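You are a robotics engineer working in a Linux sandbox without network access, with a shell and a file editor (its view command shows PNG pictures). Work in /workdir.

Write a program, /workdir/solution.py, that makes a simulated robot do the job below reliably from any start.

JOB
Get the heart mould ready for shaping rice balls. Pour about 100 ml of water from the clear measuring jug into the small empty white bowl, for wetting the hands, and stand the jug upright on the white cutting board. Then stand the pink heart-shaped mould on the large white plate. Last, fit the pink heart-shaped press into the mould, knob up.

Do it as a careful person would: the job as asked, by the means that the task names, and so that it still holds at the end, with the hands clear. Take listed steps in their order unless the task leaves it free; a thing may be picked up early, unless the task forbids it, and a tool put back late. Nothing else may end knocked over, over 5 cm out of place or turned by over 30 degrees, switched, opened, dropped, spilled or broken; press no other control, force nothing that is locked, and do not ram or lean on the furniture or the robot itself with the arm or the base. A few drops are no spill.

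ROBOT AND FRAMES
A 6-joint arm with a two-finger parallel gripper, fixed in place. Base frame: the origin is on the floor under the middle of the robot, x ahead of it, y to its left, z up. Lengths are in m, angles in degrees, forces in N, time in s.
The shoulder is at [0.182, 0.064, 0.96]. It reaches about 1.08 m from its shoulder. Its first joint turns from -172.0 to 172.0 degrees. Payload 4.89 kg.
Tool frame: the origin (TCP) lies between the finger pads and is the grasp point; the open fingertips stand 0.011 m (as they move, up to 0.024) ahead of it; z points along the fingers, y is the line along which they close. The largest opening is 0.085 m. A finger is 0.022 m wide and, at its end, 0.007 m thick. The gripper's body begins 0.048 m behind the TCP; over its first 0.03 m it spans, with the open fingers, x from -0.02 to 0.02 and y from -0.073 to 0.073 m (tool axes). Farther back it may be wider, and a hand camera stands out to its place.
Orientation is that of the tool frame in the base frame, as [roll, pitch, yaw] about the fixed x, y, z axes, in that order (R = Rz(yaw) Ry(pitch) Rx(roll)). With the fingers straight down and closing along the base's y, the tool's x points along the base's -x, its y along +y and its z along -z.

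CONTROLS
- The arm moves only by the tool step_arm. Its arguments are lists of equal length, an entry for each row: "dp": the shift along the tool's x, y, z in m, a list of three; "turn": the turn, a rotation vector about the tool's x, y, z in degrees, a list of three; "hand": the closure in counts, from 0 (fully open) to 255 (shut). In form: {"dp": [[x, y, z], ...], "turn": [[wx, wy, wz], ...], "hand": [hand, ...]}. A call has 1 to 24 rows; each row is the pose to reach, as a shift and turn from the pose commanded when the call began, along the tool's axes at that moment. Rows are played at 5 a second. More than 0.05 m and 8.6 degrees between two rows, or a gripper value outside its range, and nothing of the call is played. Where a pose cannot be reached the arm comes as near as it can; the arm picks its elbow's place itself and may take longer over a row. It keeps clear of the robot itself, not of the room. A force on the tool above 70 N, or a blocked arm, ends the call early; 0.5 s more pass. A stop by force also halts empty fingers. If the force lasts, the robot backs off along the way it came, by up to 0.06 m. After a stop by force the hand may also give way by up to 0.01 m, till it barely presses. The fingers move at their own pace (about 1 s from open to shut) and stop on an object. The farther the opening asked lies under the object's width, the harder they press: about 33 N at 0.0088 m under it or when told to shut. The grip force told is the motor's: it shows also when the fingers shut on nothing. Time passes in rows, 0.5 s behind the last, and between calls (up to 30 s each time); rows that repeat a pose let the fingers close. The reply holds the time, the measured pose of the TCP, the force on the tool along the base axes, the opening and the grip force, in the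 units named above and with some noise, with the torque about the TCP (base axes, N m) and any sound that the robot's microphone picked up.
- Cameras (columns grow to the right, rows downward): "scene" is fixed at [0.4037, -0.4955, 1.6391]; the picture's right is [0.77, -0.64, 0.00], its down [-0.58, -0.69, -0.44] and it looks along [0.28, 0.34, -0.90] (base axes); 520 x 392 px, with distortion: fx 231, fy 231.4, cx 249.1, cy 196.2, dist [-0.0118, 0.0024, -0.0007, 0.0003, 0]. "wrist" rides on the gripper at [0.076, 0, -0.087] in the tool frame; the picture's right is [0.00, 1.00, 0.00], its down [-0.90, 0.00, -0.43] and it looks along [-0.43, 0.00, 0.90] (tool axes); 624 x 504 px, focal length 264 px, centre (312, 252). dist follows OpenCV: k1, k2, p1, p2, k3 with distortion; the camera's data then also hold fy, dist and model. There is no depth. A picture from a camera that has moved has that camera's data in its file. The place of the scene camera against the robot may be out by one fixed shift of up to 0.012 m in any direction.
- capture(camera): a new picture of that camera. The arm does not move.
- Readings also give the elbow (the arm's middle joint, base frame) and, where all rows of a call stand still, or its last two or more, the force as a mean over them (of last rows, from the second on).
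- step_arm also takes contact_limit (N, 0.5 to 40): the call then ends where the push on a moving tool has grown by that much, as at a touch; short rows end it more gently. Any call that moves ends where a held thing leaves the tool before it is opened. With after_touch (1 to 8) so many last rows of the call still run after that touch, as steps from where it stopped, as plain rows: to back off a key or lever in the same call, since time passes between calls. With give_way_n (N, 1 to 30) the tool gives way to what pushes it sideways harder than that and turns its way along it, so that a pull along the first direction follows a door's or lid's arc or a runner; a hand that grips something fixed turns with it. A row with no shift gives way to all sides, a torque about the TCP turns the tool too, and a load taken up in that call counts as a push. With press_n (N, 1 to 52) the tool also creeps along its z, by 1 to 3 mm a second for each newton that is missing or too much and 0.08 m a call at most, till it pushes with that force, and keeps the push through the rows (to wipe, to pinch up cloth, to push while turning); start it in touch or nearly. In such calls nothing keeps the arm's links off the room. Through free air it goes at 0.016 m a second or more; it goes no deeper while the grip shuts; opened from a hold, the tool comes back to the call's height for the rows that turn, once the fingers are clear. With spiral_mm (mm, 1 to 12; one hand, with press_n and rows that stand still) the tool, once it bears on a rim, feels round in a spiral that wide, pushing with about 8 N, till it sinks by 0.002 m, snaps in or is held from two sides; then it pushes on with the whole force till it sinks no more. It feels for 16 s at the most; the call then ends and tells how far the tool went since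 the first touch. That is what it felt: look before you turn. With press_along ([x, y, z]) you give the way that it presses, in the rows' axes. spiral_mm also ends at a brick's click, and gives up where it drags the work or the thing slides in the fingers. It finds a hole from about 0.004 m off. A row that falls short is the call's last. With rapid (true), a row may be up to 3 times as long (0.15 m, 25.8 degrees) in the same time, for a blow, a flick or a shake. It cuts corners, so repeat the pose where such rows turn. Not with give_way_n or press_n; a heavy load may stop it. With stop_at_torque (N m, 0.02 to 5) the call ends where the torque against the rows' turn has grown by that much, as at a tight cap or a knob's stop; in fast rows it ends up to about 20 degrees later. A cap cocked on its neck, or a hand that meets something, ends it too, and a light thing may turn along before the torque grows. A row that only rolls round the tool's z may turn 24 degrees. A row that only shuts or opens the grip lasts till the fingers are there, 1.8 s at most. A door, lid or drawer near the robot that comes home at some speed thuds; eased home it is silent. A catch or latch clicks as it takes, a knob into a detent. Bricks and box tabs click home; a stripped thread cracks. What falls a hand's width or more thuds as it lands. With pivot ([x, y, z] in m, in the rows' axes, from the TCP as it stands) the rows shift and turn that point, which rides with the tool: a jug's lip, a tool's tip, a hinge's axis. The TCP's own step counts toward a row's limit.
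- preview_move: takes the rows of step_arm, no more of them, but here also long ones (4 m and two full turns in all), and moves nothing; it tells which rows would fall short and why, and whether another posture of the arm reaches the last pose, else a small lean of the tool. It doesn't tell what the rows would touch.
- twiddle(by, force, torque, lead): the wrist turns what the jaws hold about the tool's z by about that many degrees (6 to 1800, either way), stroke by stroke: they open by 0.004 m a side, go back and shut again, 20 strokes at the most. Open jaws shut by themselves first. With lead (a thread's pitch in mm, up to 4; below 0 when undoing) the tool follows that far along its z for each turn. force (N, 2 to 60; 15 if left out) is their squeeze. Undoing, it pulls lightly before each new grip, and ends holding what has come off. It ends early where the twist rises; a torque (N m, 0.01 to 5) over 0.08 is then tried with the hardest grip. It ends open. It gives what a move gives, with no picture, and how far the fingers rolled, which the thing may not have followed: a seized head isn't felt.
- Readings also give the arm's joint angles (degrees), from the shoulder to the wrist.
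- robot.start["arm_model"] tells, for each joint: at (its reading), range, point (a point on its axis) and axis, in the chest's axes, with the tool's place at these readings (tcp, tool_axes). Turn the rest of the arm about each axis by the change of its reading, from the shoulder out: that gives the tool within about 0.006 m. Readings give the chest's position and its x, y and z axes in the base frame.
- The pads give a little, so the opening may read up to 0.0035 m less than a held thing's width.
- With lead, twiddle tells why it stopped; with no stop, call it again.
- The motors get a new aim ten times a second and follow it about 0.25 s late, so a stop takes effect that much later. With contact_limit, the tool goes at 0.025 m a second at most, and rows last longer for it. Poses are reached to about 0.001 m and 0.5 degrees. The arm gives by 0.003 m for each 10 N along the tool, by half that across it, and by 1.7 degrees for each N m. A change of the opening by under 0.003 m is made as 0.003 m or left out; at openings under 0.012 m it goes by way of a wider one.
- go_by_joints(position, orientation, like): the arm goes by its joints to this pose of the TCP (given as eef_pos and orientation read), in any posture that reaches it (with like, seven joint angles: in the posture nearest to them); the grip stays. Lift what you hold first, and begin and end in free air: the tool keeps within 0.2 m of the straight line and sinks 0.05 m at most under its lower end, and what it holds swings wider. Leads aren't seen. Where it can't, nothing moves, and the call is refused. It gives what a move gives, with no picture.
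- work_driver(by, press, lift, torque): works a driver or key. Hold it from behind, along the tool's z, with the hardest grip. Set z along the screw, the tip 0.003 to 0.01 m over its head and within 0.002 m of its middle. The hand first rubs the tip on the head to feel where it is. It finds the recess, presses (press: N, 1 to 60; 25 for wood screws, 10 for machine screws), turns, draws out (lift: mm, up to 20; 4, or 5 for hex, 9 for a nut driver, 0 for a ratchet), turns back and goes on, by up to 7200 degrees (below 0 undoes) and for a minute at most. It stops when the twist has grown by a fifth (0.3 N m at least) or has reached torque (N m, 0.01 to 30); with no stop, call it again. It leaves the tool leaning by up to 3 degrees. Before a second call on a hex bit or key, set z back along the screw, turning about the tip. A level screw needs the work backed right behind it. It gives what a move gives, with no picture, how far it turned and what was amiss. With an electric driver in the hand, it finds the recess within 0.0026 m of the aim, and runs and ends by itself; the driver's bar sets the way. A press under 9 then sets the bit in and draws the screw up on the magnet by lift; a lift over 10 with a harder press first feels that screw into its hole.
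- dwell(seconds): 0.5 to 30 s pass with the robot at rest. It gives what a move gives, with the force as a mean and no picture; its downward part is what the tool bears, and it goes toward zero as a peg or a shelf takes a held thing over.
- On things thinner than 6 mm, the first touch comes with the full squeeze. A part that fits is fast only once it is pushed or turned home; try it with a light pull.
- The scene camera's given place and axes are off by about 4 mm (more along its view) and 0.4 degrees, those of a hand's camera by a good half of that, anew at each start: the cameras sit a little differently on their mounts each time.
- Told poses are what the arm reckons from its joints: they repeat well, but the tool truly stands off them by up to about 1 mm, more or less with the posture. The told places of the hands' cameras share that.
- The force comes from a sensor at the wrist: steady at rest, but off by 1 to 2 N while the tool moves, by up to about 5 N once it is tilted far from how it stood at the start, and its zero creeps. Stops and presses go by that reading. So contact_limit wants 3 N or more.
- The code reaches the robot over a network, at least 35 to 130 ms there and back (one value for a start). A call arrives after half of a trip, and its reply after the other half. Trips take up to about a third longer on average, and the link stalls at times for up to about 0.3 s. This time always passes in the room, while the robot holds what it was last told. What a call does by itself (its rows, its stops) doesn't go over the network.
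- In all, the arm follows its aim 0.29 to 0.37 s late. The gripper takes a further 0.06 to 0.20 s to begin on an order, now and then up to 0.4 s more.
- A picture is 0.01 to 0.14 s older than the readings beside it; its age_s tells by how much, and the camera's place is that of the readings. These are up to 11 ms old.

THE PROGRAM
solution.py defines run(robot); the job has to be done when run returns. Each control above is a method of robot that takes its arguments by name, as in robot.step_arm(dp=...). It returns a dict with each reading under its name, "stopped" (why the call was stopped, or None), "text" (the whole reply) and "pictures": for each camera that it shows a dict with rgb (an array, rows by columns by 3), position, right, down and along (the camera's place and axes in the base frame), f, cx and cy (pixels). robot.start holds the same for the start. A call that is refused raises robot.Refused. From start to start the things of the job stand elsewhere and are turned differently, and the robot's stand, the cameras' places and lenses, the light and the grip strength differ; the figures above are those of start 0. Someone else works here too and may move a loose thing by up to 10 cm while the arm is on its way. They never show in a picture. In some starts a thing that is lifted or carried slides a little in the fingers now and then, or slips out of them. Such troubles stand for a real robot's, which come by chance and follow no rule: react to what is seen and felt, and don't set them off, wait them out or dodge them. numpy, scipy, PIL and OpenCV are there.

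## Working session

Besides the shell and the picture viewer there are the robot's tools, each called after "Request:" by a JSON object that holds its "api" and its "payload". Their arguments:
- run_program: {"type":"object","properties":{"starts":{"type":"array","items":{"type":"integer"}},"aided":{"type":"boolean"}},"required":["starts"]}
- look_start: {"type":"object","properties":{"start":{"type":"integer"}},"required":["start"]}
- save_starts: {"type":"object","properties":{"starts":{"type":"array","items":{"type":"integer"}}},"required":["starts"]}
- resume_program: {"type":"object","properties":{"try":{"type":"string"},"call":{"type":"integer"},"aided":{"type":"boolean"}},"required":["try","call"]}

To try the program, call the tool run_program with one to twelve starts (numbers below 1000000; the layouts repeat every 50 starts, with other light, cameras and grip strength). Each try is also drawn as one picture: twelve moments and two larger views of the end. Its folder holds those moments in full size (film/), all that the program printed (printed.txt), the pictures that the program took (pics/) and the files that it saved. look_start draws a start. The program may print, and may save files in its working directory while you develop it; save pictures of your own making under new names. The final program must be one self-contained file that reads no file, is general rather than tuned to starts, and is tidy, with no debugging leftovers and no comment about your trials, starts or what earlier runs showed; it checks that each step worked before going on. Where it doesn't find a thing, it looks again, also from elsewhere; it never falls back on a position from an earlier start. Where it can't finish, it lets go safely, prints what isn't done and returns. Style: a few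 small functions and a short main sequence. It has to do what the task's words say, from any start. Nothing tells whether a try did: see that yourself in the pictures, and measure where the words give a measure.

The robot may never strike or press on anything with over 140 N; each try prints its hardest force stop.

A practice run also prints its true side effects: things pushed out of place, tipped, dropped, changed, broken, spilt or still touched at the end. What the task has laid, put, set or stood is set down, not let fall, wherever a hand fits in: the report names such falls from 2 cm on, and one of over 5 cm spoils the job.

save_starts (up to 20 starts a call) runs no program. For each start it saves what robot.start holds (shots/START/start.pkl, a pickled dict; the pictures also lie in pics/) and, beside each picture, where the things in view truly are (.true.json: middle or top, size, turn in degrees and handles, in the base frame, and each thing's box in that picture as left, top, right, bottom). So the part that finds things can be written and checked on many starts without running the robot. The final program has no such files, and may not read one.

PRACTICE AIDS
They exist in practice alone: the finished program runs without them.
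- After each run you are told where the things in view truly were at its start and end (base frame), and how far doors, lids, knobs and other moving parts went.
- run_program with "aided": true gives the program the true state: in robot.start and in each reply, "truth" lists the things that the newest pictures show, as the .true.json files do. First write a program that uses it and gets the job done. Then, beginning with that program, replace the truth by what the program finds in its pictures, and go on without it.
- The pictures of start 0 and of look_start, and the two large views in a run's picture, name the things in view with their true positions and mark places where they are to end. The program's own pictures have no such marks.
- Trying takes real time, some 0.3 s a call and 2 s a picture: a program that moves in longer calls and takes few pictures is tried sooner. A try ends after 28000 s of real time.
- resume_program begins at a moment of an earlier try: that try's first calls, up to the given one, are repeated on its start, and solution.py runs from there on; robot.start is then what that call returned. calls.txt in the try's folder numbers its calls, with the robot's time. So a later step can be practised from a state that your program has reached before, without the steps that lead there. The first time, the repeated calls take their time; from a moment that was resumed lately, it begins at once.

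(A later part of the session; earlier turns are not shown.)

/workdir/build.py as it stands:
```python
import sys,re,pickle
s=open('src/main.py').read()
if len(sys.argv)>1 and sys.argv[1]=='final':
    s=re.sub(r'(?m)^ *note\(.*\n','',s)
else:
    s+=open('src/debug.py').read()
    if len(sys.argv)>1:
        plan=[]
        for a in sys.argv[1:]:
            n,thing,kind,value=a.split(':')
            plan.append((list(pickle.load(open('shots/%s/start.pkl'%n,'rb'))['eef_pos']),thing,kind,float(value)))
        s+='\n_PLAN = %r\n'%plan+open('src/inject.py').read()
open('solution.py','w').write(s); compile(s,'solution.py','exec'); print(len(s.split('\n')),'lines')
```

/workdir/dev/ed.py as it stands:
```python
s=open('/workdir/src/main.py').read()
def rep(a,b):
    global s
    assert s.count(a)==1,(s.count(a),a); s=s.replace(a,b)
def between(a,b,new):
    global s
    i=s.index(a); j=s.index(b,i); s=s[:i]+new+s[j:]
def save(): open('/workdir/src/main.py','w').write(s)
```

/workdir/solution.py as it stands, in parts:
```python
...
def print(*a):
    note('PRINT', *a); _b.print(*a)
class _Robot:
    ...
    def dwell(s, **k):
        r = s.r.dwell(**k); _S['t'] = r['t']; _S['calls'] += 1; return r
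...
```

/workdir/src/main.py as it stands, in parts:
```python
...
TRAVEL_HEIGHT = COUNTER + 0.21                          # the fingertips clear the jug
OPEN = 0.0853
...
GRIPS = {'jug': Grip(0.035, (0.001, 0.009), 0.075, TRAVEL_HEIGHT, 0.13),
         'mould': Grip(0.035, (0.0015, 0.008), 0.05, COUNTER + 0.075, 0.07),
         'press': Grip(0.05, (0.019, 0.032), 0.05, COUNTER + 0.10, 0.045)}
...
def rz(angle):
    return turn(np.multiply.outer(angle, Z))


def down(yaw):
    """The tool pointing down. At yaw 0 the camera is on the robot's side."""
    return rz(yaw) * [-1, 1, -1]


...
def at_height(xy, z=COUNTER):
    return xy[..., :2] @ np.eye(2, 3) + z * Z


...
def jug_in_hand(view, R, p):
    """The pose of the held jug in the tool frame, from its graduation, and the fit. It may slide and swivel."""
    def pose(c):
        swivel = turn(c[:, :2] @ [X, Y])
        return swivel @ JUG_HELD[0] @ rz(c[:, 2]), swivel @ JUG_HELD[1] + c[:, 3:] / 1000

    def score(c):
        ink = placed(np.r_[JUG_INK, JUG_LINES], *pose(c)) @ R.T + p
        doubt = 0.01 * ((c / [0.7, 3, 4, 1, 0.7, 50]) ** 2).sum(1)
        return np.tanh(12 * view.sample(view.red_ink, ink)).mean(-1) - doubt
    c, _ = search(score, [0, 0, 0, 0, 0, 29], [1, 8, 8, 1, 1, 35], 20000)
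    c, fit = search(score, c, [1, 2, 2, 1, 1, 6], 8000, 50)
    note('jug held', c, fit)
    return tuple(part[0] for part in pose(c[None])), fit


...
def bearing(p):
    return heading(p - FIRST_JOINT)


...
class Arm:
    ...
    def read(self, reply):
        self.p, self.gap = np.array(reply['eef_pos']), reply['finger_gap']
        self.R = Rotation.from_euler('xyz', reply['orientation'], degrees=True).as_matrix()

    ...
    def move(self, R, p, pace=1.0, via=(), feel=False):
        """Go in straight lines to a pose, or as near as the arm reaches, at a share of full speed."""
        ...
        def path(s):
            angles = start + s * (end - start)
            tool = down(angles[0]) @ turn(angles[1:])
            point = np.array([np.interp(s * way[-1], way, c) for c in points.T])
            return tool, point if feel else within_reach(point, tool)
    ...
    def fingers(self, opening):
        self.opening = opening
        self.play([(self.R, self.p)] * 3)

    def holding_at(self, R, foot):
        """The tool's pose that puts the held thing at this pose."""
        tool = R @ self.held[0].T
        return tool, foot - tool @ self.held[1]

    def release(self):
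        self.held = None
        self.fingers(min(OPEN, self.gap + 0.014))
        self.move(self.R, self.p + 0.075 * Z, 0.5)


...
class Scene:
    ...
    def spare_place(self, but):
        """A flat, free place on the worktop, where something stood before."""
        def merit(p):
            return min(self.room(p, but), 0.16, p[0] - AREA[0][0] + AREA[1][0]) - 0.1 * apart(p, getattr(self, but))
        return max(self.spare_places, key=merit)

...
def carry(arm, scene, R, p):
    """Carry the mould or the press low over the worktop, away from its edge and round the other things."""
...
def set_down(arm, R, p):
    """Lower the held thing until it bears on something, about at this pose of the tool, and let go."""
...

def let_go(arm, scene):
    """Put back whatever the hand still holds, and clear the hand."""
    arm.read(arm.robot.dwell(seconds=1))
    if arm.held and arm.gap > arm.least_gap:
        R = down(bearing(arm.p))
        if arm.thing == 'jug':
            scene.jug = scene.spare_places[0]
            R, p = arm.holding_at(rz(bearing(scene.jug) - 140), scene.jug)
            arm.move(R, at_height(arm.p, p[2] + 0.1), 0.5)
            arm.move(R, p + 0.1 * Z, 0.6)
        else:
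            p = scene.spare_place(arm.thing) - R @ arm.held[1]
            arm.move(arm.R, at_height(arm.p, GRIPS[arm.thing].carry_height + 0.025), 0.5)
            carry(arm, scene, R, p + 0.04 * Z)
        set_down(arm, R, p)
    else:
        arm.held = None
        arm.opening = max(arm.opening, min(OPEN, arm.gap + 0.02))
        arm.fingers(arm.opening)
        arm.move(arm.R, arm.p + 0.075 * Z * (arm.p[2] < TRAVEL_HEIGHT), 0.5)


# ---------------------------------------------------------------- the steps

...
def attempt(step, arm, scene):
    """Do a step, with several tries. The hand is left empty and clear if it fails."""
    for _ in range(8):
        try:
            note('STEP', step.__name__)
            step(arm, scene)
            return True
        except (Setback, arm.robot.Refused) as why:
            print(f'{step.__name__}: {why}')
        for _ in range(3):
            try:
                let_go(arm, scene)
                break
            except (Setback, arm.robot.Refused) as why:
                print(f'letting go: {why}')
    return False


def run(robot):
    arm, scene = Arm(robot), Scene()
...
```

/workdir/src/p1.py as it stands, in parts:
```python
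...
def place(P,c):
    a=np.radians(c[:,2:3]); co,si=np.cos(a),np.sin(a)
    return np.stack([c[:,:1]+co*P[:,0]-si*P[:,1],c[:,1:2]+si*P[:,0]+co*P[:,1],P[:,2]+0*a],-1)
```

```bash
cd /workdir && export OMP_NUM_THREADS=1 && python - <<'E'
import sys; sys.path.insert(0,'dev')
from ed import *
rep("[1, 2, 2, 1, 1, 6], 8000, 50)","[1, 2, 2, 1, 1, 4], 3000, 50)")
rep("[1, 8, 8, 1, 1, 35], 20000)","[1, 8, 8, 1, 1, 35], 15000)")
save()
s=open('src/main.py').read()
a=s.index('def let_go(arm, scene):'); b=s.index('# ---------------------------------------------------------------- the steps')
s=s[:a]+'''def put_back(arm, scene):
    """Stand the held thing at a free place."""
    if arm.thing == 'jug':
        scene.jug = scene.spare_places[0]
        R, p = arm.holding_at(rz(bearing(scene.jug) - 140), scene.jug)
        arm.move(R, at_height(arm.p, p[2] + 0.1), 0.5)
        arm.move(R, p + 0.1 * Z, 0.6)
    else:
        R = down(bearing(arm.p))
        p = scene.spare_place(arm.thing) - R @ arm.held[1]
        arm.move(arm.R, at_height(arm.p, GRIPS[arm.thing].carry_height + 0.025), 0.5)
        carry(arm, scene, R, p + 0.05 * Z)
    set_down(arm, R, p)


def let_go(arm, scene):
    """Put back whatever the hand still holds, or failing that lower it where it is, and clear the hand."""
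    for last_try in (False, False, True):
        try:
            arm.read(arm.robot.dwell(seconds=1))
            if not arm.held or arm.gap <= arm.least_gap:
                arm.held = None
                arm.fingers(max(arm.opening, min(OPEN, arm.gap + 0.02)))
                arm.move(arm.R, arm.p + 0.075 * Z * (arm.p[2] < TRAVEL_HEIGHT), 0.5)
            elif last_try:
                arm.move(arm.R, at_height(arm.p), 0.08, feel=True)
                arm.release()
            else:
                put_back(arm, scene)
            return
        except (Setback, arm.robot.Refused) as why:
            print(f'letting go: {why}')


'''+s[b:]
old=s[s.index("        for _ in range(3):\n            try:\n                let_go"):s.index("    return False\n\n\ndef run")]
s=s.replace(old,'''        let_go(arm, scene)
        if arm.held:
            break
''')
open('src/main.py','w').write(s)
E
grep -n "def attempt" -A16 src/main.py; python build.py && cat >> solution.py <<'E'

_survey = survey
def survey(arm, scene):
    _survey(arm, scene)
    scene.board = (np.array([0.55, 0.33, 0.911]), 0.0)
E
```

```text
1020:def attempt(step, arm, scene):
1021-    """Do a step, with several tries. The hand is left empty and clear if it fails."""
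1022-    for _ in range(8):
1023-        try:
1024-            note('STEP', step.__name__)
1025-            step(arm, scene)
1026-            return True
1027-        except (Setback, arm.robot.Refused) as why:
1028-            print(f'{step.__name__}: {why}')
1029-        let_go(arm, scene)
1030-        if arm.held:
1031-            break
1032-    return False
1033-
1034-
1035-def run(robot):
1036-    arm, scene = Arm(robot), Scene()
1079 lines
```

Request:
{"api": "run_program", "payload": {"starts": [19,18,112], "aided": true}}

```text
start 19: the program ran to its end; ended at 295 s after 146 calls; force stops 0; side effects: none; picture: runs/034_start19/film.png
truly, at the start (base frame, m): measuring jug middle [0.534, -0.294, 0.972], turned 48.0 degrees; small rice bowl middle [0.562, 0.053, 0.93], turned 59.0 degrees; board top [0.865, 0.13, 0.911], turned -89.0 degrees; heart rice mould middle [0.484, 0.306, 0.918], turned 146.0 degrees; serving plate top [0.811, -0.288, 0.906], turned -103.0 degrees; heart rice press middle [0.577, 0.468, 0.928], turned 17.0 degrees; heart mould top [0.483, 0.305, 0.9], turned 146.0 degrees
truly, at the end (base frame, m): measuring jug middle [0.873, 0.12, 0.983], turned -59.0 degrees; small rice bowl middle [0.562, 0.053, 0.93], turned 59.0 degrees; board top [0.865, 0.13, 0.911], turned -89.0 degrees; heart rice mould middle [0.811, -0.287, 0.924], turned 112.0 degrees; serving plate top [0.811, -0.288, 0.906], turned -103.0 degrees; heart rice press middle [0.812, -0.287, 0.934], turned 112.0 degrees; heart mould top [0.811, -0.287, 0.906], turned 112.0 degrees; serving plate middle [0.811, -0.288, 0.91], turned -103.0 degrees; lunch box catch middle [1.023, -0.271, 0.944], turned to 0.0 degrees (shut 0.0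, open 100.0); dip dish middle [0.98, -0.145, 0.913], turned -90.0 degrees; lunch box lid middle [1.097, -0.265, 0.967], turned to -0.0 degrees (shut 0.0, open 105.0); lunch box middle [1.1, -0.265, 0.921], turned -86.0 degrees; right unit drawer middle [0.677, -0.15, 0.78], slid to 0.0 (shut 0.0, open 0.475)
truly, parts that move: right unit drawer slides from 0 (shut) to 475 (open) mm: 0 at the start, 0 to 0 on the way, 0 at the end; lunch box catch turns from 0 (shut) to 100 (open) degrees: 0 at the start, 0 to 0 on the way, 0 at the end; right middle cupboard door turns from 0 (shut) to 108 (open) degrees: 0 at the start, 0 to 0 on the way, 0 at the end; lunch box lid turns from 0 (shut) to 105 (open) degrees: -0 at the start, -0 to -0 on the way, -0 at the end
stand_jug: the board is not to be seen
fit_press: what was held slipped
Done, with about 90 ml in the bowl.

start 18: the program ran to its end; ended at 443 s after 245 calls; force stops 0; side effects: jug tipped; spilled 99 ml or g; jug was dropped, not set down; something was spilt; picture: runs/034_start18/film.png
truly, at the start (base frame, m): measuring jug middle [0.506, -0.269, 0.972], turned 138.0 degrees; small rice bowl middle [0.508, -0.04, 0.93], turned -170.0 degrees; board top [0.815, 0.08, 0.911], turned -89.0 degrees; heart rice mould middle [0.509, 0.111, 0.918], turned 81.0 degrees; serving plate top [0.823, -0.355, 0.906], turned 91.0 degrees; heart rice press middle [0.594, 0.474, 0.928], turned -151.0 degrees; heart mould top [0.508, 0.111, 0.9], turned 81.0 degrees; white board middle [0.815, 0.08, 0.905], turned -89.0 degrees
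truly, at the end (base frame, m): measuring jug middle [0.522, -0.159, 0.948], turned -77.0 degrees; small rice bowl middle [0.503, -0.031, 0.93], turned -178.0 degrees; board top [0.815, 0.08, 0.911], turned -89.0 degrees; heart rice mould middle [0.509, 0.111, 0.918], turned 81.0 degrees; serving plate top [0.823, -0.355, 0.906], turned 91.0 degrees; heart rice press middle [0.594, 0.474, 0.928], turned -151.0 degrees; heart mould top [0.508, 0.111, 0.9], turned 81.0 degrees; serving plate middle [0.823, -0.355, 0.91], turned 91.0 degrees
truly, parts that move: right unit drawer slides from 0 (shut) to 475 (open) mm: 0 at the start, 0 to 0 on the way, 0 at the end; lunch box catch turns from 0 (shut) to 100 (open) degrees: 0 at the start, 0 to 0 on the way, 0 at the end
stand_jug: the board is not to be seen
stand_jug: what was held slipped
stand_jug: the jug is not to be seen
stand_jug: the jug is not to be seen
stand_jug: the jug is not to be seen
stand_jug: the jug is not to be seen
stand_jug: the jug is not to be seen
stand_jug: the jug is not to be seen
Not done: the jug on the board, the mould on the plate, the press in the mould

start 112: the program ran to its end; ended at 305 s after 418 calls; force stops 0; side effects: none; picture: runs/034_start112/film.png
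truly, at the start (base frame, m): measuring jug middle [0.495, -0.267, 0.972], turned -173.0 degrees; small rice bowl middle [0.474, -0.059, 0.93], turned 6.0 degrees; board top [0.815, 0.08, 0.911], turned -88.0 degrees; heart rice mould middle [0.439, 0.092, 0.918], turned 41.0 degrees; serving plate top [0.73, -0.26, 0.906], turned -89.0 degrees; heart rice press middle [0.495, 0.24, 0.928], turned 144.0 degrees; heart mould top [0.438, 0.093, 0.9], turned 41.0 degrees
truly, at the end (base frame, m): measuring jug middle [0.821, 0.068, 0.983], turned -60.0 degrees; small rice bowl middle [0.474, -0.059, 0.93], turned 6.0 degrees; heart rice mould middle [0.729, -0.259, 0.924], turned 26.0 degrees; serving plate top [0.73, -0.26, 0.906], turned -89.0 degrees; heart rice press middle [0.727, -0.259, 0.934], turned 25.0 degrees; heart mould top [0.728, -0.259, 0.906], turned 26.0 degrees; serving plate middle [0.73, -0.26, 0.91], turned -89.0 degrees; lunch box catch middle [0.973, -0.32, 0.944], turned to 0.0 degrees (shut 0.0, open 100.0); dip dish middle [0.93, -0.195, 0.913], turned -90.0 degrees; lunch box lid middle [1.047, -0.315, 0.967], turned to -0.0 degrees (shut 0.0, open 105.0); lunch box middle [1.05, -0.315, 0.921], turned -86.0 degrees; nori strip middle [1.048, -0.135, 0.905], its own corners [[1.0, -0.119, 0.904], [1.0, -0.151, 0.904], [1.095, -0.151, 0.904], [1.095, -0.119, 0.904]], 100% lying open; nori strip middle [1.05, -0.085, 0.905], its own corners [[1.004, -0.064, 0.904], [1.001, -0.097, 0.904], [1.096, -0.106, 0.904], [1.099, -0.073, 0.904]], 100% lying open; nori tray middle [1.05, -0.085, 0.906], turned -93.0 degrees; right unit drawer middle [0.627, -0.2, 0.78], slid to 0.0 (shut 0.0, open 0.475); nori strip middle [1.052, -0.035, 0.905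], its own corners [[1.005, -0.018, 0.904], [1.004, -0.051, 0.904], [1.099, -0.052, 0.904], [1.1, -0.019, 0.904]], 100% lying open
truly, parts that move: right unit drawer slides from 0 (shut) to 475 (open) mm: 0 at the start, 0 to 0 on the way, 0 at the end; lunch box catch turns from 0 (shut) to 100 (open) degrees: 0 at the start, 0 to 0 on the way, 0 at the end; lunch box lid turns from 0 (shut) to 105 (open) degrees: -0 at the start, -0 to -0 on the way, -0 at the end
stand_jug: the board is not to be seen
Done, with about 103 ml in the bowl.
```

```bash
cd /workdir && grep -v "true tilt" runs/034_start18/log.txt | cut -c1-175 | sed -n 11,62p; echo; grep -E "POURED|jug held|true tilt" runs/034_start19/log.txt | cut -c1-120
```

```text
   8.7 c6 p2 clutter [array([0.722 , 0.3601, 0.92  ]), array([0.8882, 0.3612, 0.92  ])]
   8.7 c6 p2 STEP pour_water
  18.5 c8 p3 spot [ 0.5187 -0.2787] 0.754
  18.5 c8 p3 jug [  0.5178  -0.2785 138.9653] 0.727
  25.5 c11 p4 jug [  0.5168  -0.2789 140.0366] 0.559
  29.5 c13 p5 jug [  0.5156  -0.2784 136.566 ] 0.196
  31.7 c14 p5 gap 0.003
  34.4 c15 p5 level [ 0.5181 -0.2784  0.0361  0.0494] 0.337
  40.0 c18 p6 rim 0.059 [ 0.5084 -0.0402] 0.985
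  40.0 c18 p6 jug held [ 0.3491 -0.0942 -0.4426  0.0337  0.0335  0.0792] 0.445
  40.0 c18 p6 POURED 0 tilt 0 water 232.556
  45.6 c21 p7 jug held [ 0.3131  0.0119 -0.3278 -0.0651  0.0744  0.4978] 0.614
  49.6 c23 p8 jug held [ 0.2788  0.0528 -0.3146 -0.0625  0.1028  0.5985] 0.598
  51.2 c25 p9 jug held [ 0.2605  0.0488 -0.3282 -0.0775  0.0906  0.602 ] 0.591
  60.2 c30 p10 rim 0.059 [ 0.5082 -0.0406] 0.985
  60.2 c30 p10 jug held [ 0.3799 -0.1099 -0.4859  0.0141  0.0525  0.0446] 0.442
  60.2 c32 p12 bowl water [ 0.5093 -0.0419  0.0212] 0.101
  60.2 c32 p12 POURED 0 tilt 64.117 water 190.556
  66.3 c35 p13 jug held [ 0.3589 -0.0135 -0.3834 -0.0408  0.1167  0.4697] 0.605
  70.4 c37 p14 jug held [ 0.2139  0.2459 -0.4248 -0.2143  0.1678  1.1855] 0.597
  72.1 c39 p15 jug held [ 0.2612  0.0732 -0.3585 -0.0956  0.0908  0.7071] 0.595
  81.0 c44 p16 rim 0.059 [ 0.5086 -0.0402] 0.985
  81.0 c44 p16 jug held [ 0.2981  0.0141 -0.0258 -0.0269 -0.0341  6.2571] 0.411
  81.0 c46 p18 bowl water [ 0.5087 -0.0402  0.0211] 0.859
  81.0 c46 p18 POURED 49.668 tilt 67.569 water 198.224
  87.5 c49 p19 jug held [ 0.2596  0.1535  0.0076 -0.1891  0.0615  7.1857] 0.586
  91.5 c51 p20 jug held [0.107  0.2861 0.0479 0.0165 0.0763 6.9577] 0.534
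  93.2 c53 p21 jug held [ 0.185   0.173   0.1033 -0.074   0.0606  7.0518] 0.536
 102.1 c58 p22 rim 0.059 [ 0.5086 -0.0404] 0.983
 102.1 c58 p22 jug held [ 0.2576  0.1387 -0.0121 -0.0049  0.016   6.5231] 0.415
 102.1 c60 p24 bowl water [ 0.5079 -0.0396  0.0308] 0.713
 102.1 c60 p24 POURED 106.178 tilt 72.323 water 200.313
 102.1 c60 p24 STEP stand_jug
 107.5 c62 p25 board [ 0.5401  0.2195 88.7661] 0.497
 109.4 c64 p26 board [ 0.4593  0.2868 21.6793] 0.611
 111.5 c66 p27 board [ 0.4455  0.3252 89.9499] 0.614
 111.5 c66 p27 PRINT stand_jug: the board is not to be seen
 134.3 c74 p27   stopped stopped in row 3: the force on the tool changed by [0.4673, -0.256, 1.0363] [0.4, -0.7, -1.0] 0.003
 134.3 c74 p27 set down [ 0.0004 -0.      0.0258]
 137.6 c76 p27 STEP stand_jug
 146.7 c82 p30 board [ 0.8163  0.0816 91.7551] 1.000
 150.8 c84 p31 spot [ 0.5194 -0.2781] 0.613
 150.8 c84 p31 jug [  0.5192  -0.2795 188.4813] 0.643
 156.7 c87 p32 jug [   0.5178   -0.2803 -171.4772] 0.556
 160.7 c89 p33 jug [   0.5163   -0.281  -174.0044] 0.200
 163.0 c90 p33 gap 0.003
 168.9 c92 p33   stopped stopped in row 13: the held thing left the tool; t [0.6285, -0.1168, 1.1347] [-0.2, -0.6, 0.6] 0.000
 168.9 c92 p33   ! heard: thud
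 168.9 c92 p33 PRINT stand_jug: what was held slipped
 173.3 c95 p33 STEP stand_jug
 181.8 c101 p36 board [ 0.8173  0.0793 91.3727] 0.942
 185.6 c103 p37 spot [ 0.4427 -0.3995] 0.179

  48.1 c19 p6 jug held [ 0.1484  0.378   0.3236  0.0622  0.015  13.176 ] 0.297
  48.1 c19 p6 POURED 0 tilt 0 water 212.200
  54.2 c22 p6   true tilt 53
  54.2 c22 p7 jug held [ 0.3876  0.1253  0.4767  0.0628 -0.055  12.9494] 0.480
  58.3 c24 p7   true tilt 66
  58.3 c24 p8 jug held [ 0.1111  0.5     0.3085  0.0432  0.0269 13.5042] 0.466
  60.0 c26 p8   true tilt 66
  60.0 c26 p9 jug held [ 0.0748  0.476   0.2954  0.002   0.0369 13.5896] 0.456
  69.5 c31 p10 jug held [ 0.1025  0.4916  0.275   0.0365  0.0212 13.3727] 0.300
  69.5 c33 p12 POURED 37.571 tilt 65.768 water 207.771
  76.4 c36 p12   true tilt 59
  76.4 c36 p13 jug held [ 0.1437  0.3265  0.3202  0.1525 -0.0189 13.011 ] 0.477
  80.5 c38 p13   true tilt 70
  80.5 c38 p14 jug held [-0.0554  1.7572  0.4215 -0.2198 -0.081  15.3573] 0.441
  82.2 c40 p14   true tilt 72
  82.2 c40 p15 jug held [-0.0602  1.7213  0.4377 -0.1912 -0.065  15.3079] 0.430
  91.3 c45 p16 jug held [ 0.0627  1.8241  0.3908 -0.2227 -0.0552 15.5474] 0.324
  91.3 c48 p19 POURED 89.577 tilt 71.428 water 201.559
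```

View /workdir/runs/034_start18/film.png

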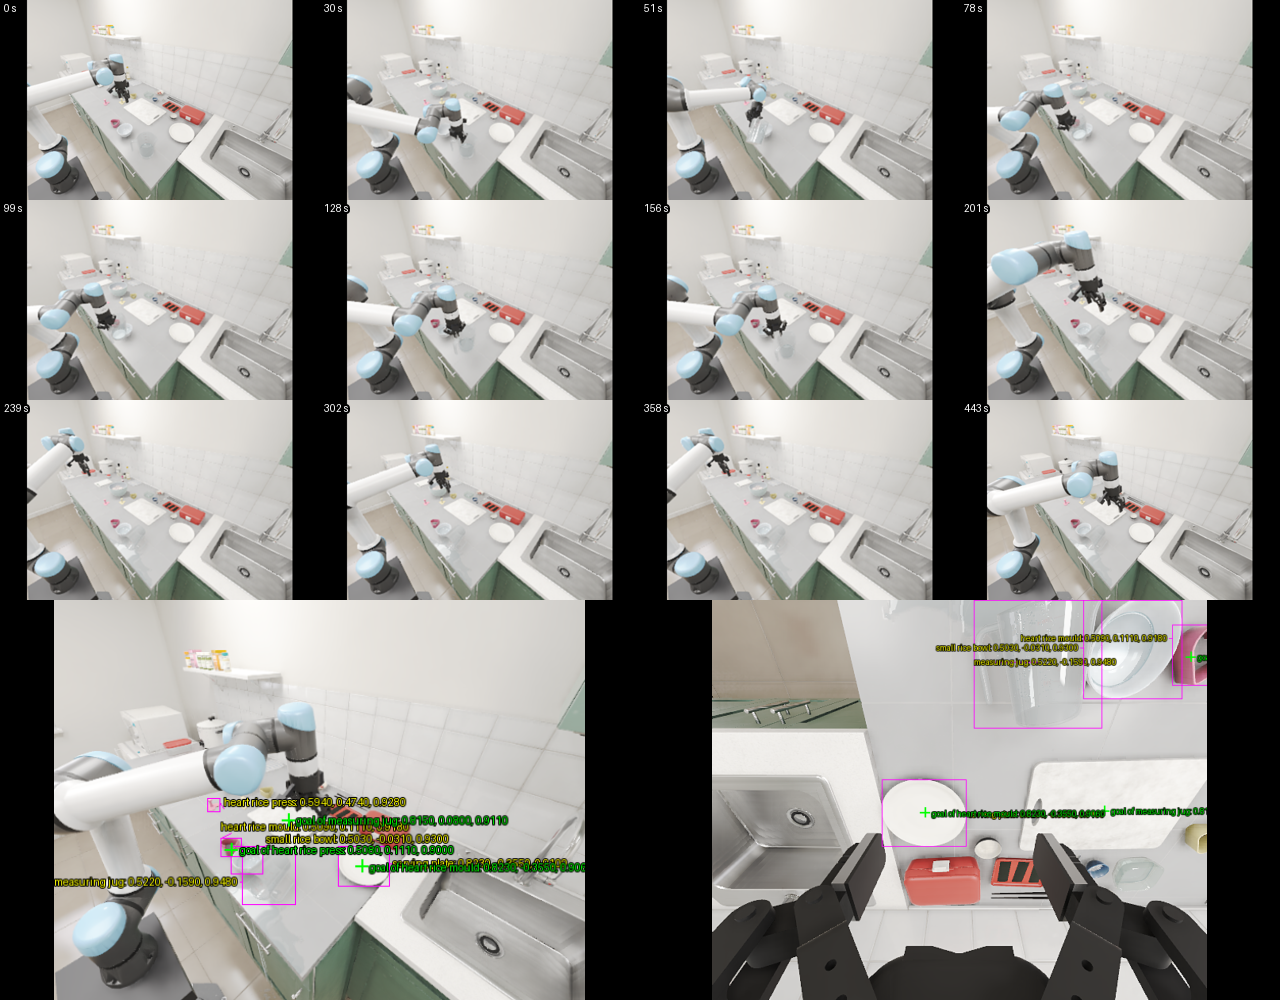

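```bash
cd /workdir && wc -l src/main.py && cat build.py && sed -n 1,330p src/main.py
```

```text
1043 src/main.py
import sys,re,pickle
s=open('src/main.py').read()
if len(sys.argv)>1 and sys.argv[1]=='final':
    s=re.sub(r'(?m)^ *note\(.*\n','',s)
else:
    s+=open('src/debug.py').read()
    if len(sys.argv)>1:
        plan=[]
        for a in sys.argv[1:]:
            n,thing,kind,value=a.split(':')
            plan.append((list(pickle.load(open('shots/%s/start.pkl'%n,'rb'))['eef_pos']),thing,kind,float(value)))
        s+='\n_PLAN = %r\n'%plan+open('src/inject.py').read()
open('solution.py','w').write(s); compile(s,'solution.py','exec'); print(len(s.split('\n')),'lines')
"""Get the heart mould ready: water into the bowl, jug onto the board, mould onto the plate, press into the mould.

Things are found by fitting models of their outlines to the wrist camera's pictures. Each step looks
again before it acts and checks its result. A step that goes wrong lets go safely and begins anew.
"""
from collections import namedtuple

import cv2
import numpy as np
from scipy.spatial.transform import Rotation

X, Y, Z = np.eye(3)
COUNTER = 0.900                                         # height of the worktop
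AREA = np.array([0.63, 0.03]), np.array([0.30, 0.58])   # middle and half size of the part within reach
FRONT = 0.40                                            # the worktop's front edge may be this far ahead

BOWL_RIM = 0.0592, 0.0595                               # radius, height
BOWL_INSIDE = [0.004, 0.006, 0.0214, 0.035, 0.06], [0.0, 0.0226, 0.0409, 0.0477, 0.057]   # heights, radii
MIXING_BOWL_RIM = 0.107, 0.110
PLATE_RIM, PLATE_FLOOR = (0.0998, 0.020), 0.006
BOARD = 0.190, 0.130, 0.011                             # half length, half width, height
JUG_RIM, JUG_WATER_RADIUS, JUG_ML_PER_M = (0.0578, 0.1445), 0.0497, 7250
JUG_LIP = np.array([-0.0695, 0, 0.1415])                # from the jug's foot; its handle points along +x
JUG_TILTS = [0, 30, 60, 64, 67, 70, 73, 76, 80, 88]     # degrees, and the ml that stay in the jug at each
JUG_KEEPS = [1100, 650, 245, 192, 155, 121, 89, 61, 32, 5]
MOULD_HEIGHT = 0.036
KNOB_RADIUS, KNOB_HEIGHT = 0.0125, 0.047                # the height of its middle over the press's foot
WANTED_ML = 100

FIRST_JOINT = np.array([0.06, 0, 0.96])
ARM_LENGTH, WRIST_OFFSET, WRIST_LINK, HAND_LENGTH = 0.81, 0.1333, 0.1, 0.242
TRAVEL_HEIGHT = COUNTER + 0.21                          # the fingertips clear the jug
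OPEN = 0.0853

Grip = namedtuple('Grip', 'opening gaps approach carry_height extent')
GRIPS = {'jug': Grip(0.035, (0.001, 0.009), 0.075, TRAVEL_HEIGHT, 0.13),
         'mould': Grip(0.035, (0.0015, 0.008), 0.05, COUNTER + 0.075, 0.07),
         'press': Grip(0.05, (0.019, 0.032), 0.05, COUNTER + 0.10, 0.045)}


class Setback(Exception):
    """A step went wrong in a way that is worth another try."""


# ---------------------------------------------------------------- geometry

def turn(vector):
    return Rotation.from_rotvec(np.asarray(vector, float), degrees=True).as_matrix()


def turn_of(matrix):
    return Rotation.from_matrix(matrix).as_rotvec(degrees=True)


def rz(angle):
    return turn(np.multiply.outer(angle, Z))


def down(yaw):
    """The tool pointing down. At yaw 0 the camera is on the robot's side."""
    return rz(yaw) * [-1, 1, -1]


def wrap(angle):
    return (angle + 180) % 360 - 180


def heading(v):
    return np.degrees(np.arctan2(v[1], v[0]))


def apart(a, b):
    return np.linalg.norm(a[..., :2] - b[..., :2], axis=-1)


def at_height(xy, z=COUNTER):
    return xy[..., :2] @ np.eye(2, 3) + z * Z


def placed(points, R, t):
    """A model's points at one pose, or at each of many."""
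    return points @ R.swapaxes(-1, -2) + t[..., None, :]


RING = rz(np.linspace(0, 360, 49))[:, :, 0]


def search(score, guess, reach, tries=1500, rounds=30):
    """The best row of parameters and its score: a wide scatter, then breeding from the best."""
    rng = np.random.default_rng(0)
    guess, reach = np.asarray(guess, float), np.asarray(reach, float)
    rows = guess + reach * rng.uniform(-1, 1, (tries, len(guess)))
    scores = np.concatenate([score(part) for part in np.array_split(rows, 1 + tries // 3000)])
    step = reach / tries ** (1 / len(guess))
    for k in range(rounds):
        best = np.argsort(-scores)[:30]
        a, b, c = rows[rng.choice(best, (3, 150))]
        new = a + rng.uniform(-0.3, 0.7, (150, 1)).clip(0) * (b - c) + 0.85 ** k * step * rng.normal(size=a.shape)
        new = new.clip(guess - reach, guess + reach)
        rows, scores = np.r_[rows[best], new], np.r_[scores[best], score(new)]
    return rows[scores.argmax()], scores.max()


# ---------------------------------------------------------------- pictures

def blur(image, sigma):
    return cv2.GaussianBlur(image.astype(np.float32), (0, 0), sigma)


def washed_out(picture):
    """The share of pure white in the half of the picture that the fingers leave free."""
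    return (picture['rgb'][:len(picture['rgb']) // 2].min(2) > 251).mean()


class View:
    """A wrist picture, its camera, and the image channels that the models are matched with."""

    def __init__(self, picture, at):
        self.at = np.array(at)
        self.axes = np.array([picture['right'], picture['down'], picture['along']])
        self.f, self.centre = picture['f'], np.array([picture['cx'], picture['cy']]) - 0.5
        rgb = picture['rgb'].astype(np.float32)
        half = len(rgb) // 2
        fingers = blur(rgb.max(2), 1) < 0.5 * np.median(rgb[:half])
        fingers[:half + 12] = False
        fingers[len(rgb) * 4 // 5:] = True
        self.free = 1 - cv2.dilate(fingers.astype(np.float32), np.ones((7, 7)))
        self.glare = (blur(rgb.min(2), 1) > 251).astype(np.float32)
        self.light = np.log(rgb.mean(2) + 10)
        r, g, b = np.log(rgb + 10).transpose(2, 0, 1)
        self.teal = blur((g + b) / 2 - r, 1)
        self.dark_line = blur(r, 2.5) - blur(r, 0.7)
        self.red_ink = blur(self.teal, 6) - blur(self.teal, 1)
        r, g, b = (rgb / np.median(rgb[:half], (0, 1))).transpose(2, 0, 1)
        self.pink = blur(np.minimum((r + b) / 2 - g, 4 * (b - g) + 0.04).clip(0), 0.7)
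        self.yellow = blur(np.minimum(r, g) - b, 1)
        dy, dx = np.gradient(blur(rgb, 1), axis=(0, 1))
        xx, yy, xy = (blur((p * q).sum(2), 1) for p, q in ((dx, dx), (dy, dy), (dx, dy)))
        weight = self.free / (xx + yy + 3 * np.median((xx + yy)[:half]) + 0.01)
        self.edges = np.dstack([(xx - yy) * weight, 2 * xy * weight])

    def pixel(self, points):
        d = (points - self.at) @ self.axes.T
        return self.centre + self.f * d[..., :2] / np.maximum(d[..., 2:], 1e-3)

    def point(self, pixel, z):
        ray = (pixel - self.centre) / self.f @ self.axes[:2] + self.axes[2]
        return self.at + ray * (z - self.at[2]) / ray[2]

    def sample(self, image, points):
        return cv2.remap(image, np.atleast_3d(self.pixel(points)).astype(np.float32), None, cv2.INTER_LINEAR)

    def along(self, curves):
        """How well the picture's edges run along each piece of the curves, from -1 to 1."""
        step = np.diff(self.pixel(curves), axis=-2) @ [1, 1j]
        across = -(step / (abs(step) + 1e-9)) ** 2
        edge = self.sample(self.edges, (curves[:, 1:] + curves[:, :-1]) / 2)
        return edge[..., 0] * across.real + edge[..., 1] * across.imag

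    def rise(self, image, points, inward, width):
        """The image's step across an outline, from `width` pixels outside it to as far inside."""
        shift = self.pixel(points + 1e-4 * inward) - self.pixel(points)
        reach = inward * 1e-4 * width / np.linalg.norm(shift, axis=-1, keepdims=True).clip(1e-3)
        return self.sample(image, points + reach) - self.sample(image, points - reach)

    def seen(self, points):
        """The weight of each point: none behind the fingers, most straight below the camera."""
        ray = self.at - points[:, :1]
        return self.sample(self.free, points) * (ray[..., 2] / np.linalg.norm(ray, axis=-1)) ** 4

    def hide(self, points):
        """Take the pink thing within these points out of the picture."""
        cv2.fillConvexPoly(self.pink, cv2.convexHull(self.pixel(points).round().astype(np.int32)), 0)

    def patches(self, mask):
        """The places on the worktop of the mask's patches."""
        _, _, stats, middles = cv2.connectedComponentsWithStats((mask * self.free > 0.5).astype(np.uint8))
        spots = [self.point(m, COUNTER + 0.02) for m, size in zip(middles[1:], stats[1:, 4]) if size > 60]
        return [s for s in spots if (abs(s[:2] - AREA[0]) < AREA[1] + 0.05).all()]


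def over_views(views, points, measure):
    """The weighted mean of a measure over those of the points that the views show."""
    seen = [v.seen(points) for v in views]
    total = sum((measure(v) * s).mean(-1) for v, s in zip(views, seen))
    return total / np.maximum(sum(s.mean(-1) for s in seen), 0.25)


def curve_fit(views, curves):
    return over_views(views, curves[:, 1:], lambda v: v.along(curves))


def mount_error(view, R, p):
    """How far the camera sits from its told place (tool frame), from where it sees the open finger pads."""
    edges = [((9.4, 45, 10), (9.4, 50.4, 10), Z), ((9.4, 42.26, 10), (-10, 42.26, 10), Z),
             ((-10, 42.26, 10), (-10, 42.26, -24.8), -X), ((9.4, 45, 10), (9.4, 45, -24.8), Y),
             ((9.4, 50.4, -5), (9.4, 50.4, -24.8), -Y), ((9.4, 45, -24.8), (9.4, 50.4, -24.8), Z)]
    points = np.concatenate([np.linspace(a, b, 12)[1:-1] for a, b, _ in edges]) / 1000
    brighter = np.repeat([way for _, _, way in edges], 10, axis=0)
    points, brighter = (np.r_[left, left * [1, -1, 1]] for left in (points, brighter))
    error = np.zeros(3)
    for width, reach in ((1.5, 0.012), (0.8, 0.002)):
        image = blur(view.light, width)
        error, fit = search(lambda c: np.tanh(2 * view.rise(
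            image, (points - c[:, None]) @ R.T + p, brighter @ R.T, width)).mean(-1), error, [reach] * 3, 9000)
    note('mount', error, fit)
    return error


# ---------------------------------------------------------------- dishes and board

def find_rim(views, rim, near=AREA[0], reach=AREA[1]):
    """The foot of a round dish with this rim, or None."""
    xy, fit = search(lambda c: curve_fit(views, at_height(c, COUNTER + rim[1])[:, None] + rim[0] * RING),
                     near[:2], reach, int(3000 + 2e5 * np.prod(reach)))
    note('rim', rim[0], xy, fit)
    return at_height(xy) if fit > 0.5 else None


def find_board(views, near=AREA[0], reach=AREA[1]):
    """The middle of the cutting board's top and the heading of its length, or None. Its four sides count alike."""
    s = np.linspace(-0.85, 0.85, 10)[:, None]
    inward = np.repeat([X, -X, Y, -Y], 10, axis=0)
    outline = (np.r_[s * Y, s * Y, s * X, s * X] - inward) * BOARD + BOARD[2] * Z

    def score(c, width):
        points, normals = placed(outline, rz(c[:, 2]), at_height(c)), inward @ rz(-c[:, 2])
        sides, normals = points.reshape(-1, 10, 3), normals.reshape(-1, 10, 3)
        fits = over_views(views, sides, lambda v: np.tanh(40 * v.rise(v.light, sides, normals, width)))
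        return fits.reshape(-1, 4).mean(1)
    pose, _ = search(lambda c: score(c, 8), [*near[:2], 90], [*reach, 100], int(3000 + 3e5 * np.prod(reach)))
    pose, fit = search(lambda c: score(c, 2), pose, [0.015, 0.015, 6])
    note('board', pose, fit)
    return (at_height(pose, COUNTER + BOARD[2]), pose[2]) if fit > 0.7 else None


def bowl_volume(views, bowl):
    """Millilitres in the bowl, from the dark ring where the water meets its wall; None where glare hides it."""
    heights, radii = BOWL_INSIDE

    def ring(c):
        return at_height(c, COUNTER + c[:, 2:])[:, None] + np.interp(c[:, 2], heights, radii)[:, None, None] * RING

    def score(c):
        return np.max([np.tanh(30 * v.sample(v.dark_line, ring(c))).mean(-1) for v in views], axis=0)
    water, fit = search(score, [*bowl[:2], 0.029], [0.002, 0.002, 0.02])
    note('bowl water', water, fit)
    if fit < 0.3:
        glare = min(v.sample(v.glare, ring(np.array([[*bowl[:2], 0.02]]))).mean() for v in views)
        return None if glare > 0.3 else 0
    depths = np.linspace(heights[0], water[2], 100)
    return 1e6 * np.pi * np.mean(np.interp(depths, heights, radii) ** 2) * np.ptp(depths)


# ---------------------------------------------------------------- jug

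def jug_model():
    """The rim with its spout, the outline of the handle, and the red numbers and lines of the graduation."""
    angle = np.linspace(-180, 180, 73)
    spout = np.exp(-((180 - abs(angle)) / 21) ** 2)[:, None]
    rim = rz(angle)[:, :, 0] * (JUG_RIM[0] + 0.0115 * spout) + (JUG_RIM[1] - 0.004 * spout) * Z
    corners = np.array([[61, 10.5, 135], [93, 10.5, 131], [93, -10.5, 131], [61, -10.5, 135]]) / 1000
    handle = np.concatenate([np.linspace(a, b, 7)[:-1] for a, b in zip(corners, corners[1:])])
    heights = np.array([0.1202, 0.0937, 0.0653, 0.0352])

    def marks(heights, start, end, count):
        outward = rz(np.linspace(start, end, count))[:, :, 0]
        return np.concatenate([outward * (0.0502 + 0.066 * z) + z * Z for z in heights])
    numbers = np.r_[marks(heights[:1], -68, -75, 5), marks(heights, -78, -90.7, 8)]
    return rim, handle, numbers, np.r_[marks(heights[:3], -93.7, -111, 7), marks([0.1073, 0.0797], -102, -111, 4)]


JUG_OUTLINE, JUG_HANDLE, JUG_INK, JUG_LINES = jug_model()
JUG_GRIP = down(56.3) @ turn(-3.8 * X), rz(-33.7) @ [0.055, 0, 0.104]    # the tool on the wall beside the handle
JUG_HELD = JUG_GRIP[0].T, -JUG_GRIP[0].T @ JUG_GRIP[1]                # the jug in the tool frame


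def spot_jug(views, bowl, poured=0):
    """Roughly where the jug stands, by its rim and the tinted disc of its water, or None."""
    def score(c):
        rim = at_height(c, COUNTER + JUG_RIM[1])[:, None] + JUG_RIM[0] * RING
        water = at_height(c, COUNTER + 0.03 - poured / JUG_ML_PER_M)[:, None] + JUG_WATER_RADIUS * RING
        tint = over_views(views, water, lambda v: np.tanh(40 * v.rise(v.teal, water, -RING, 4))
                          + np.tanh(30 * v.sample(v.dark_line, water)))
        shown = np.max([v.sample(v.free, water).mean(-1) for v in views], axis=0)
        return shown * (curve_fit(views, rim) + curve_fit(views, water) + tint) / 4 - (apart(c, bowl) < 0.1)
    xy, fit = search(score, *AREA, 30000)
    note('spot', xy, fit)
    return at_height(xy) if fit > 0.2 else None


def find_jug(view, near, handle=0, reach=(0.02, 0.02, 190), least=0.36):
    """The foot of the upright jug near a place and the heading of its handle, or None."""
    def score(c):
        R, foot = rz(c[:, 2]), at_height(c, near[2])
        rim, grip, ink = (placed(part, R, foot) for part in (JUG_OUTLINE, JUG_HANDLE, JUG_INK))
        return (0.6 * curve_fit([view], rim) + 0.2 * curve_fit([view], grip)
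                + 0.2 * over_views([view], ink, lambda v: np.tanh(50 * v.sample(v.red_ink, ink))))
    pose, fit = search(score, [*near[:2], handle], reach, int(100 * reach[2]))
    note('jug', pose, fit)
    return (at_height(pose, near[2]), wrap(pose[2])) if fit > least else None


def jug_volume(views, foot):
    """Roughly how many millilitres the standing jug holds, from its water's edge seen from several places."""
    def score(c):
        ring = at_height(c, foot[2] + c[:, 2:3])[:, None] + c[:, 3, None, None] * RING
        return over_views(views, ring, lambda v: np.tanh(15 * v.rise(v.teal, ring, -RING, 1.5)))
    water, fit = search(score, [*foot[:2], 0.05, 0.051], [0.002, 0.002, 0.035, 0.003])
    note('level', water, fit)
    return JUG_ML_PER_M * (water[2] - 0.004)


def jug_in_hand(view, R, p):
    """The pose of the held jug in the tool frame, from its graduation, and the fit. It may slide and swivel."""
    def pose(c):
        swivel = turn(c[:, :2] @ [X, Y])
        return swivel @ JUG_HELD[0] @ rz(c[:, 2]), swivel @ JUG_HELD[1] + c[:, 3:] / 1000

    def score(c):
        ink = placed(np.r_[JUG_INK, JUG_LINES], *pose(c)) @ R.T + p
        doubt = 0.01 * ((c / [0.7, 3, 4, 1, 0.7, 50]) ** 2).sum(1)
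        return np.tanh(12 * view.sample(view.red_ink, ink)).mean(-1) - doubt
    c, _ = search(score, [0, 0, 0, 0, 0, 29], [1, 8, 8, 1, 1, 35], 15000)
    c, fit = search(score, c, [1, 2, 2, 1, 1, 4], 3000, 50)
    note('jug held', c, fit)
    return tuple(part[0] for part in pose(c[None])), fit


# ---------------------------------------------------------------- mould and press
```

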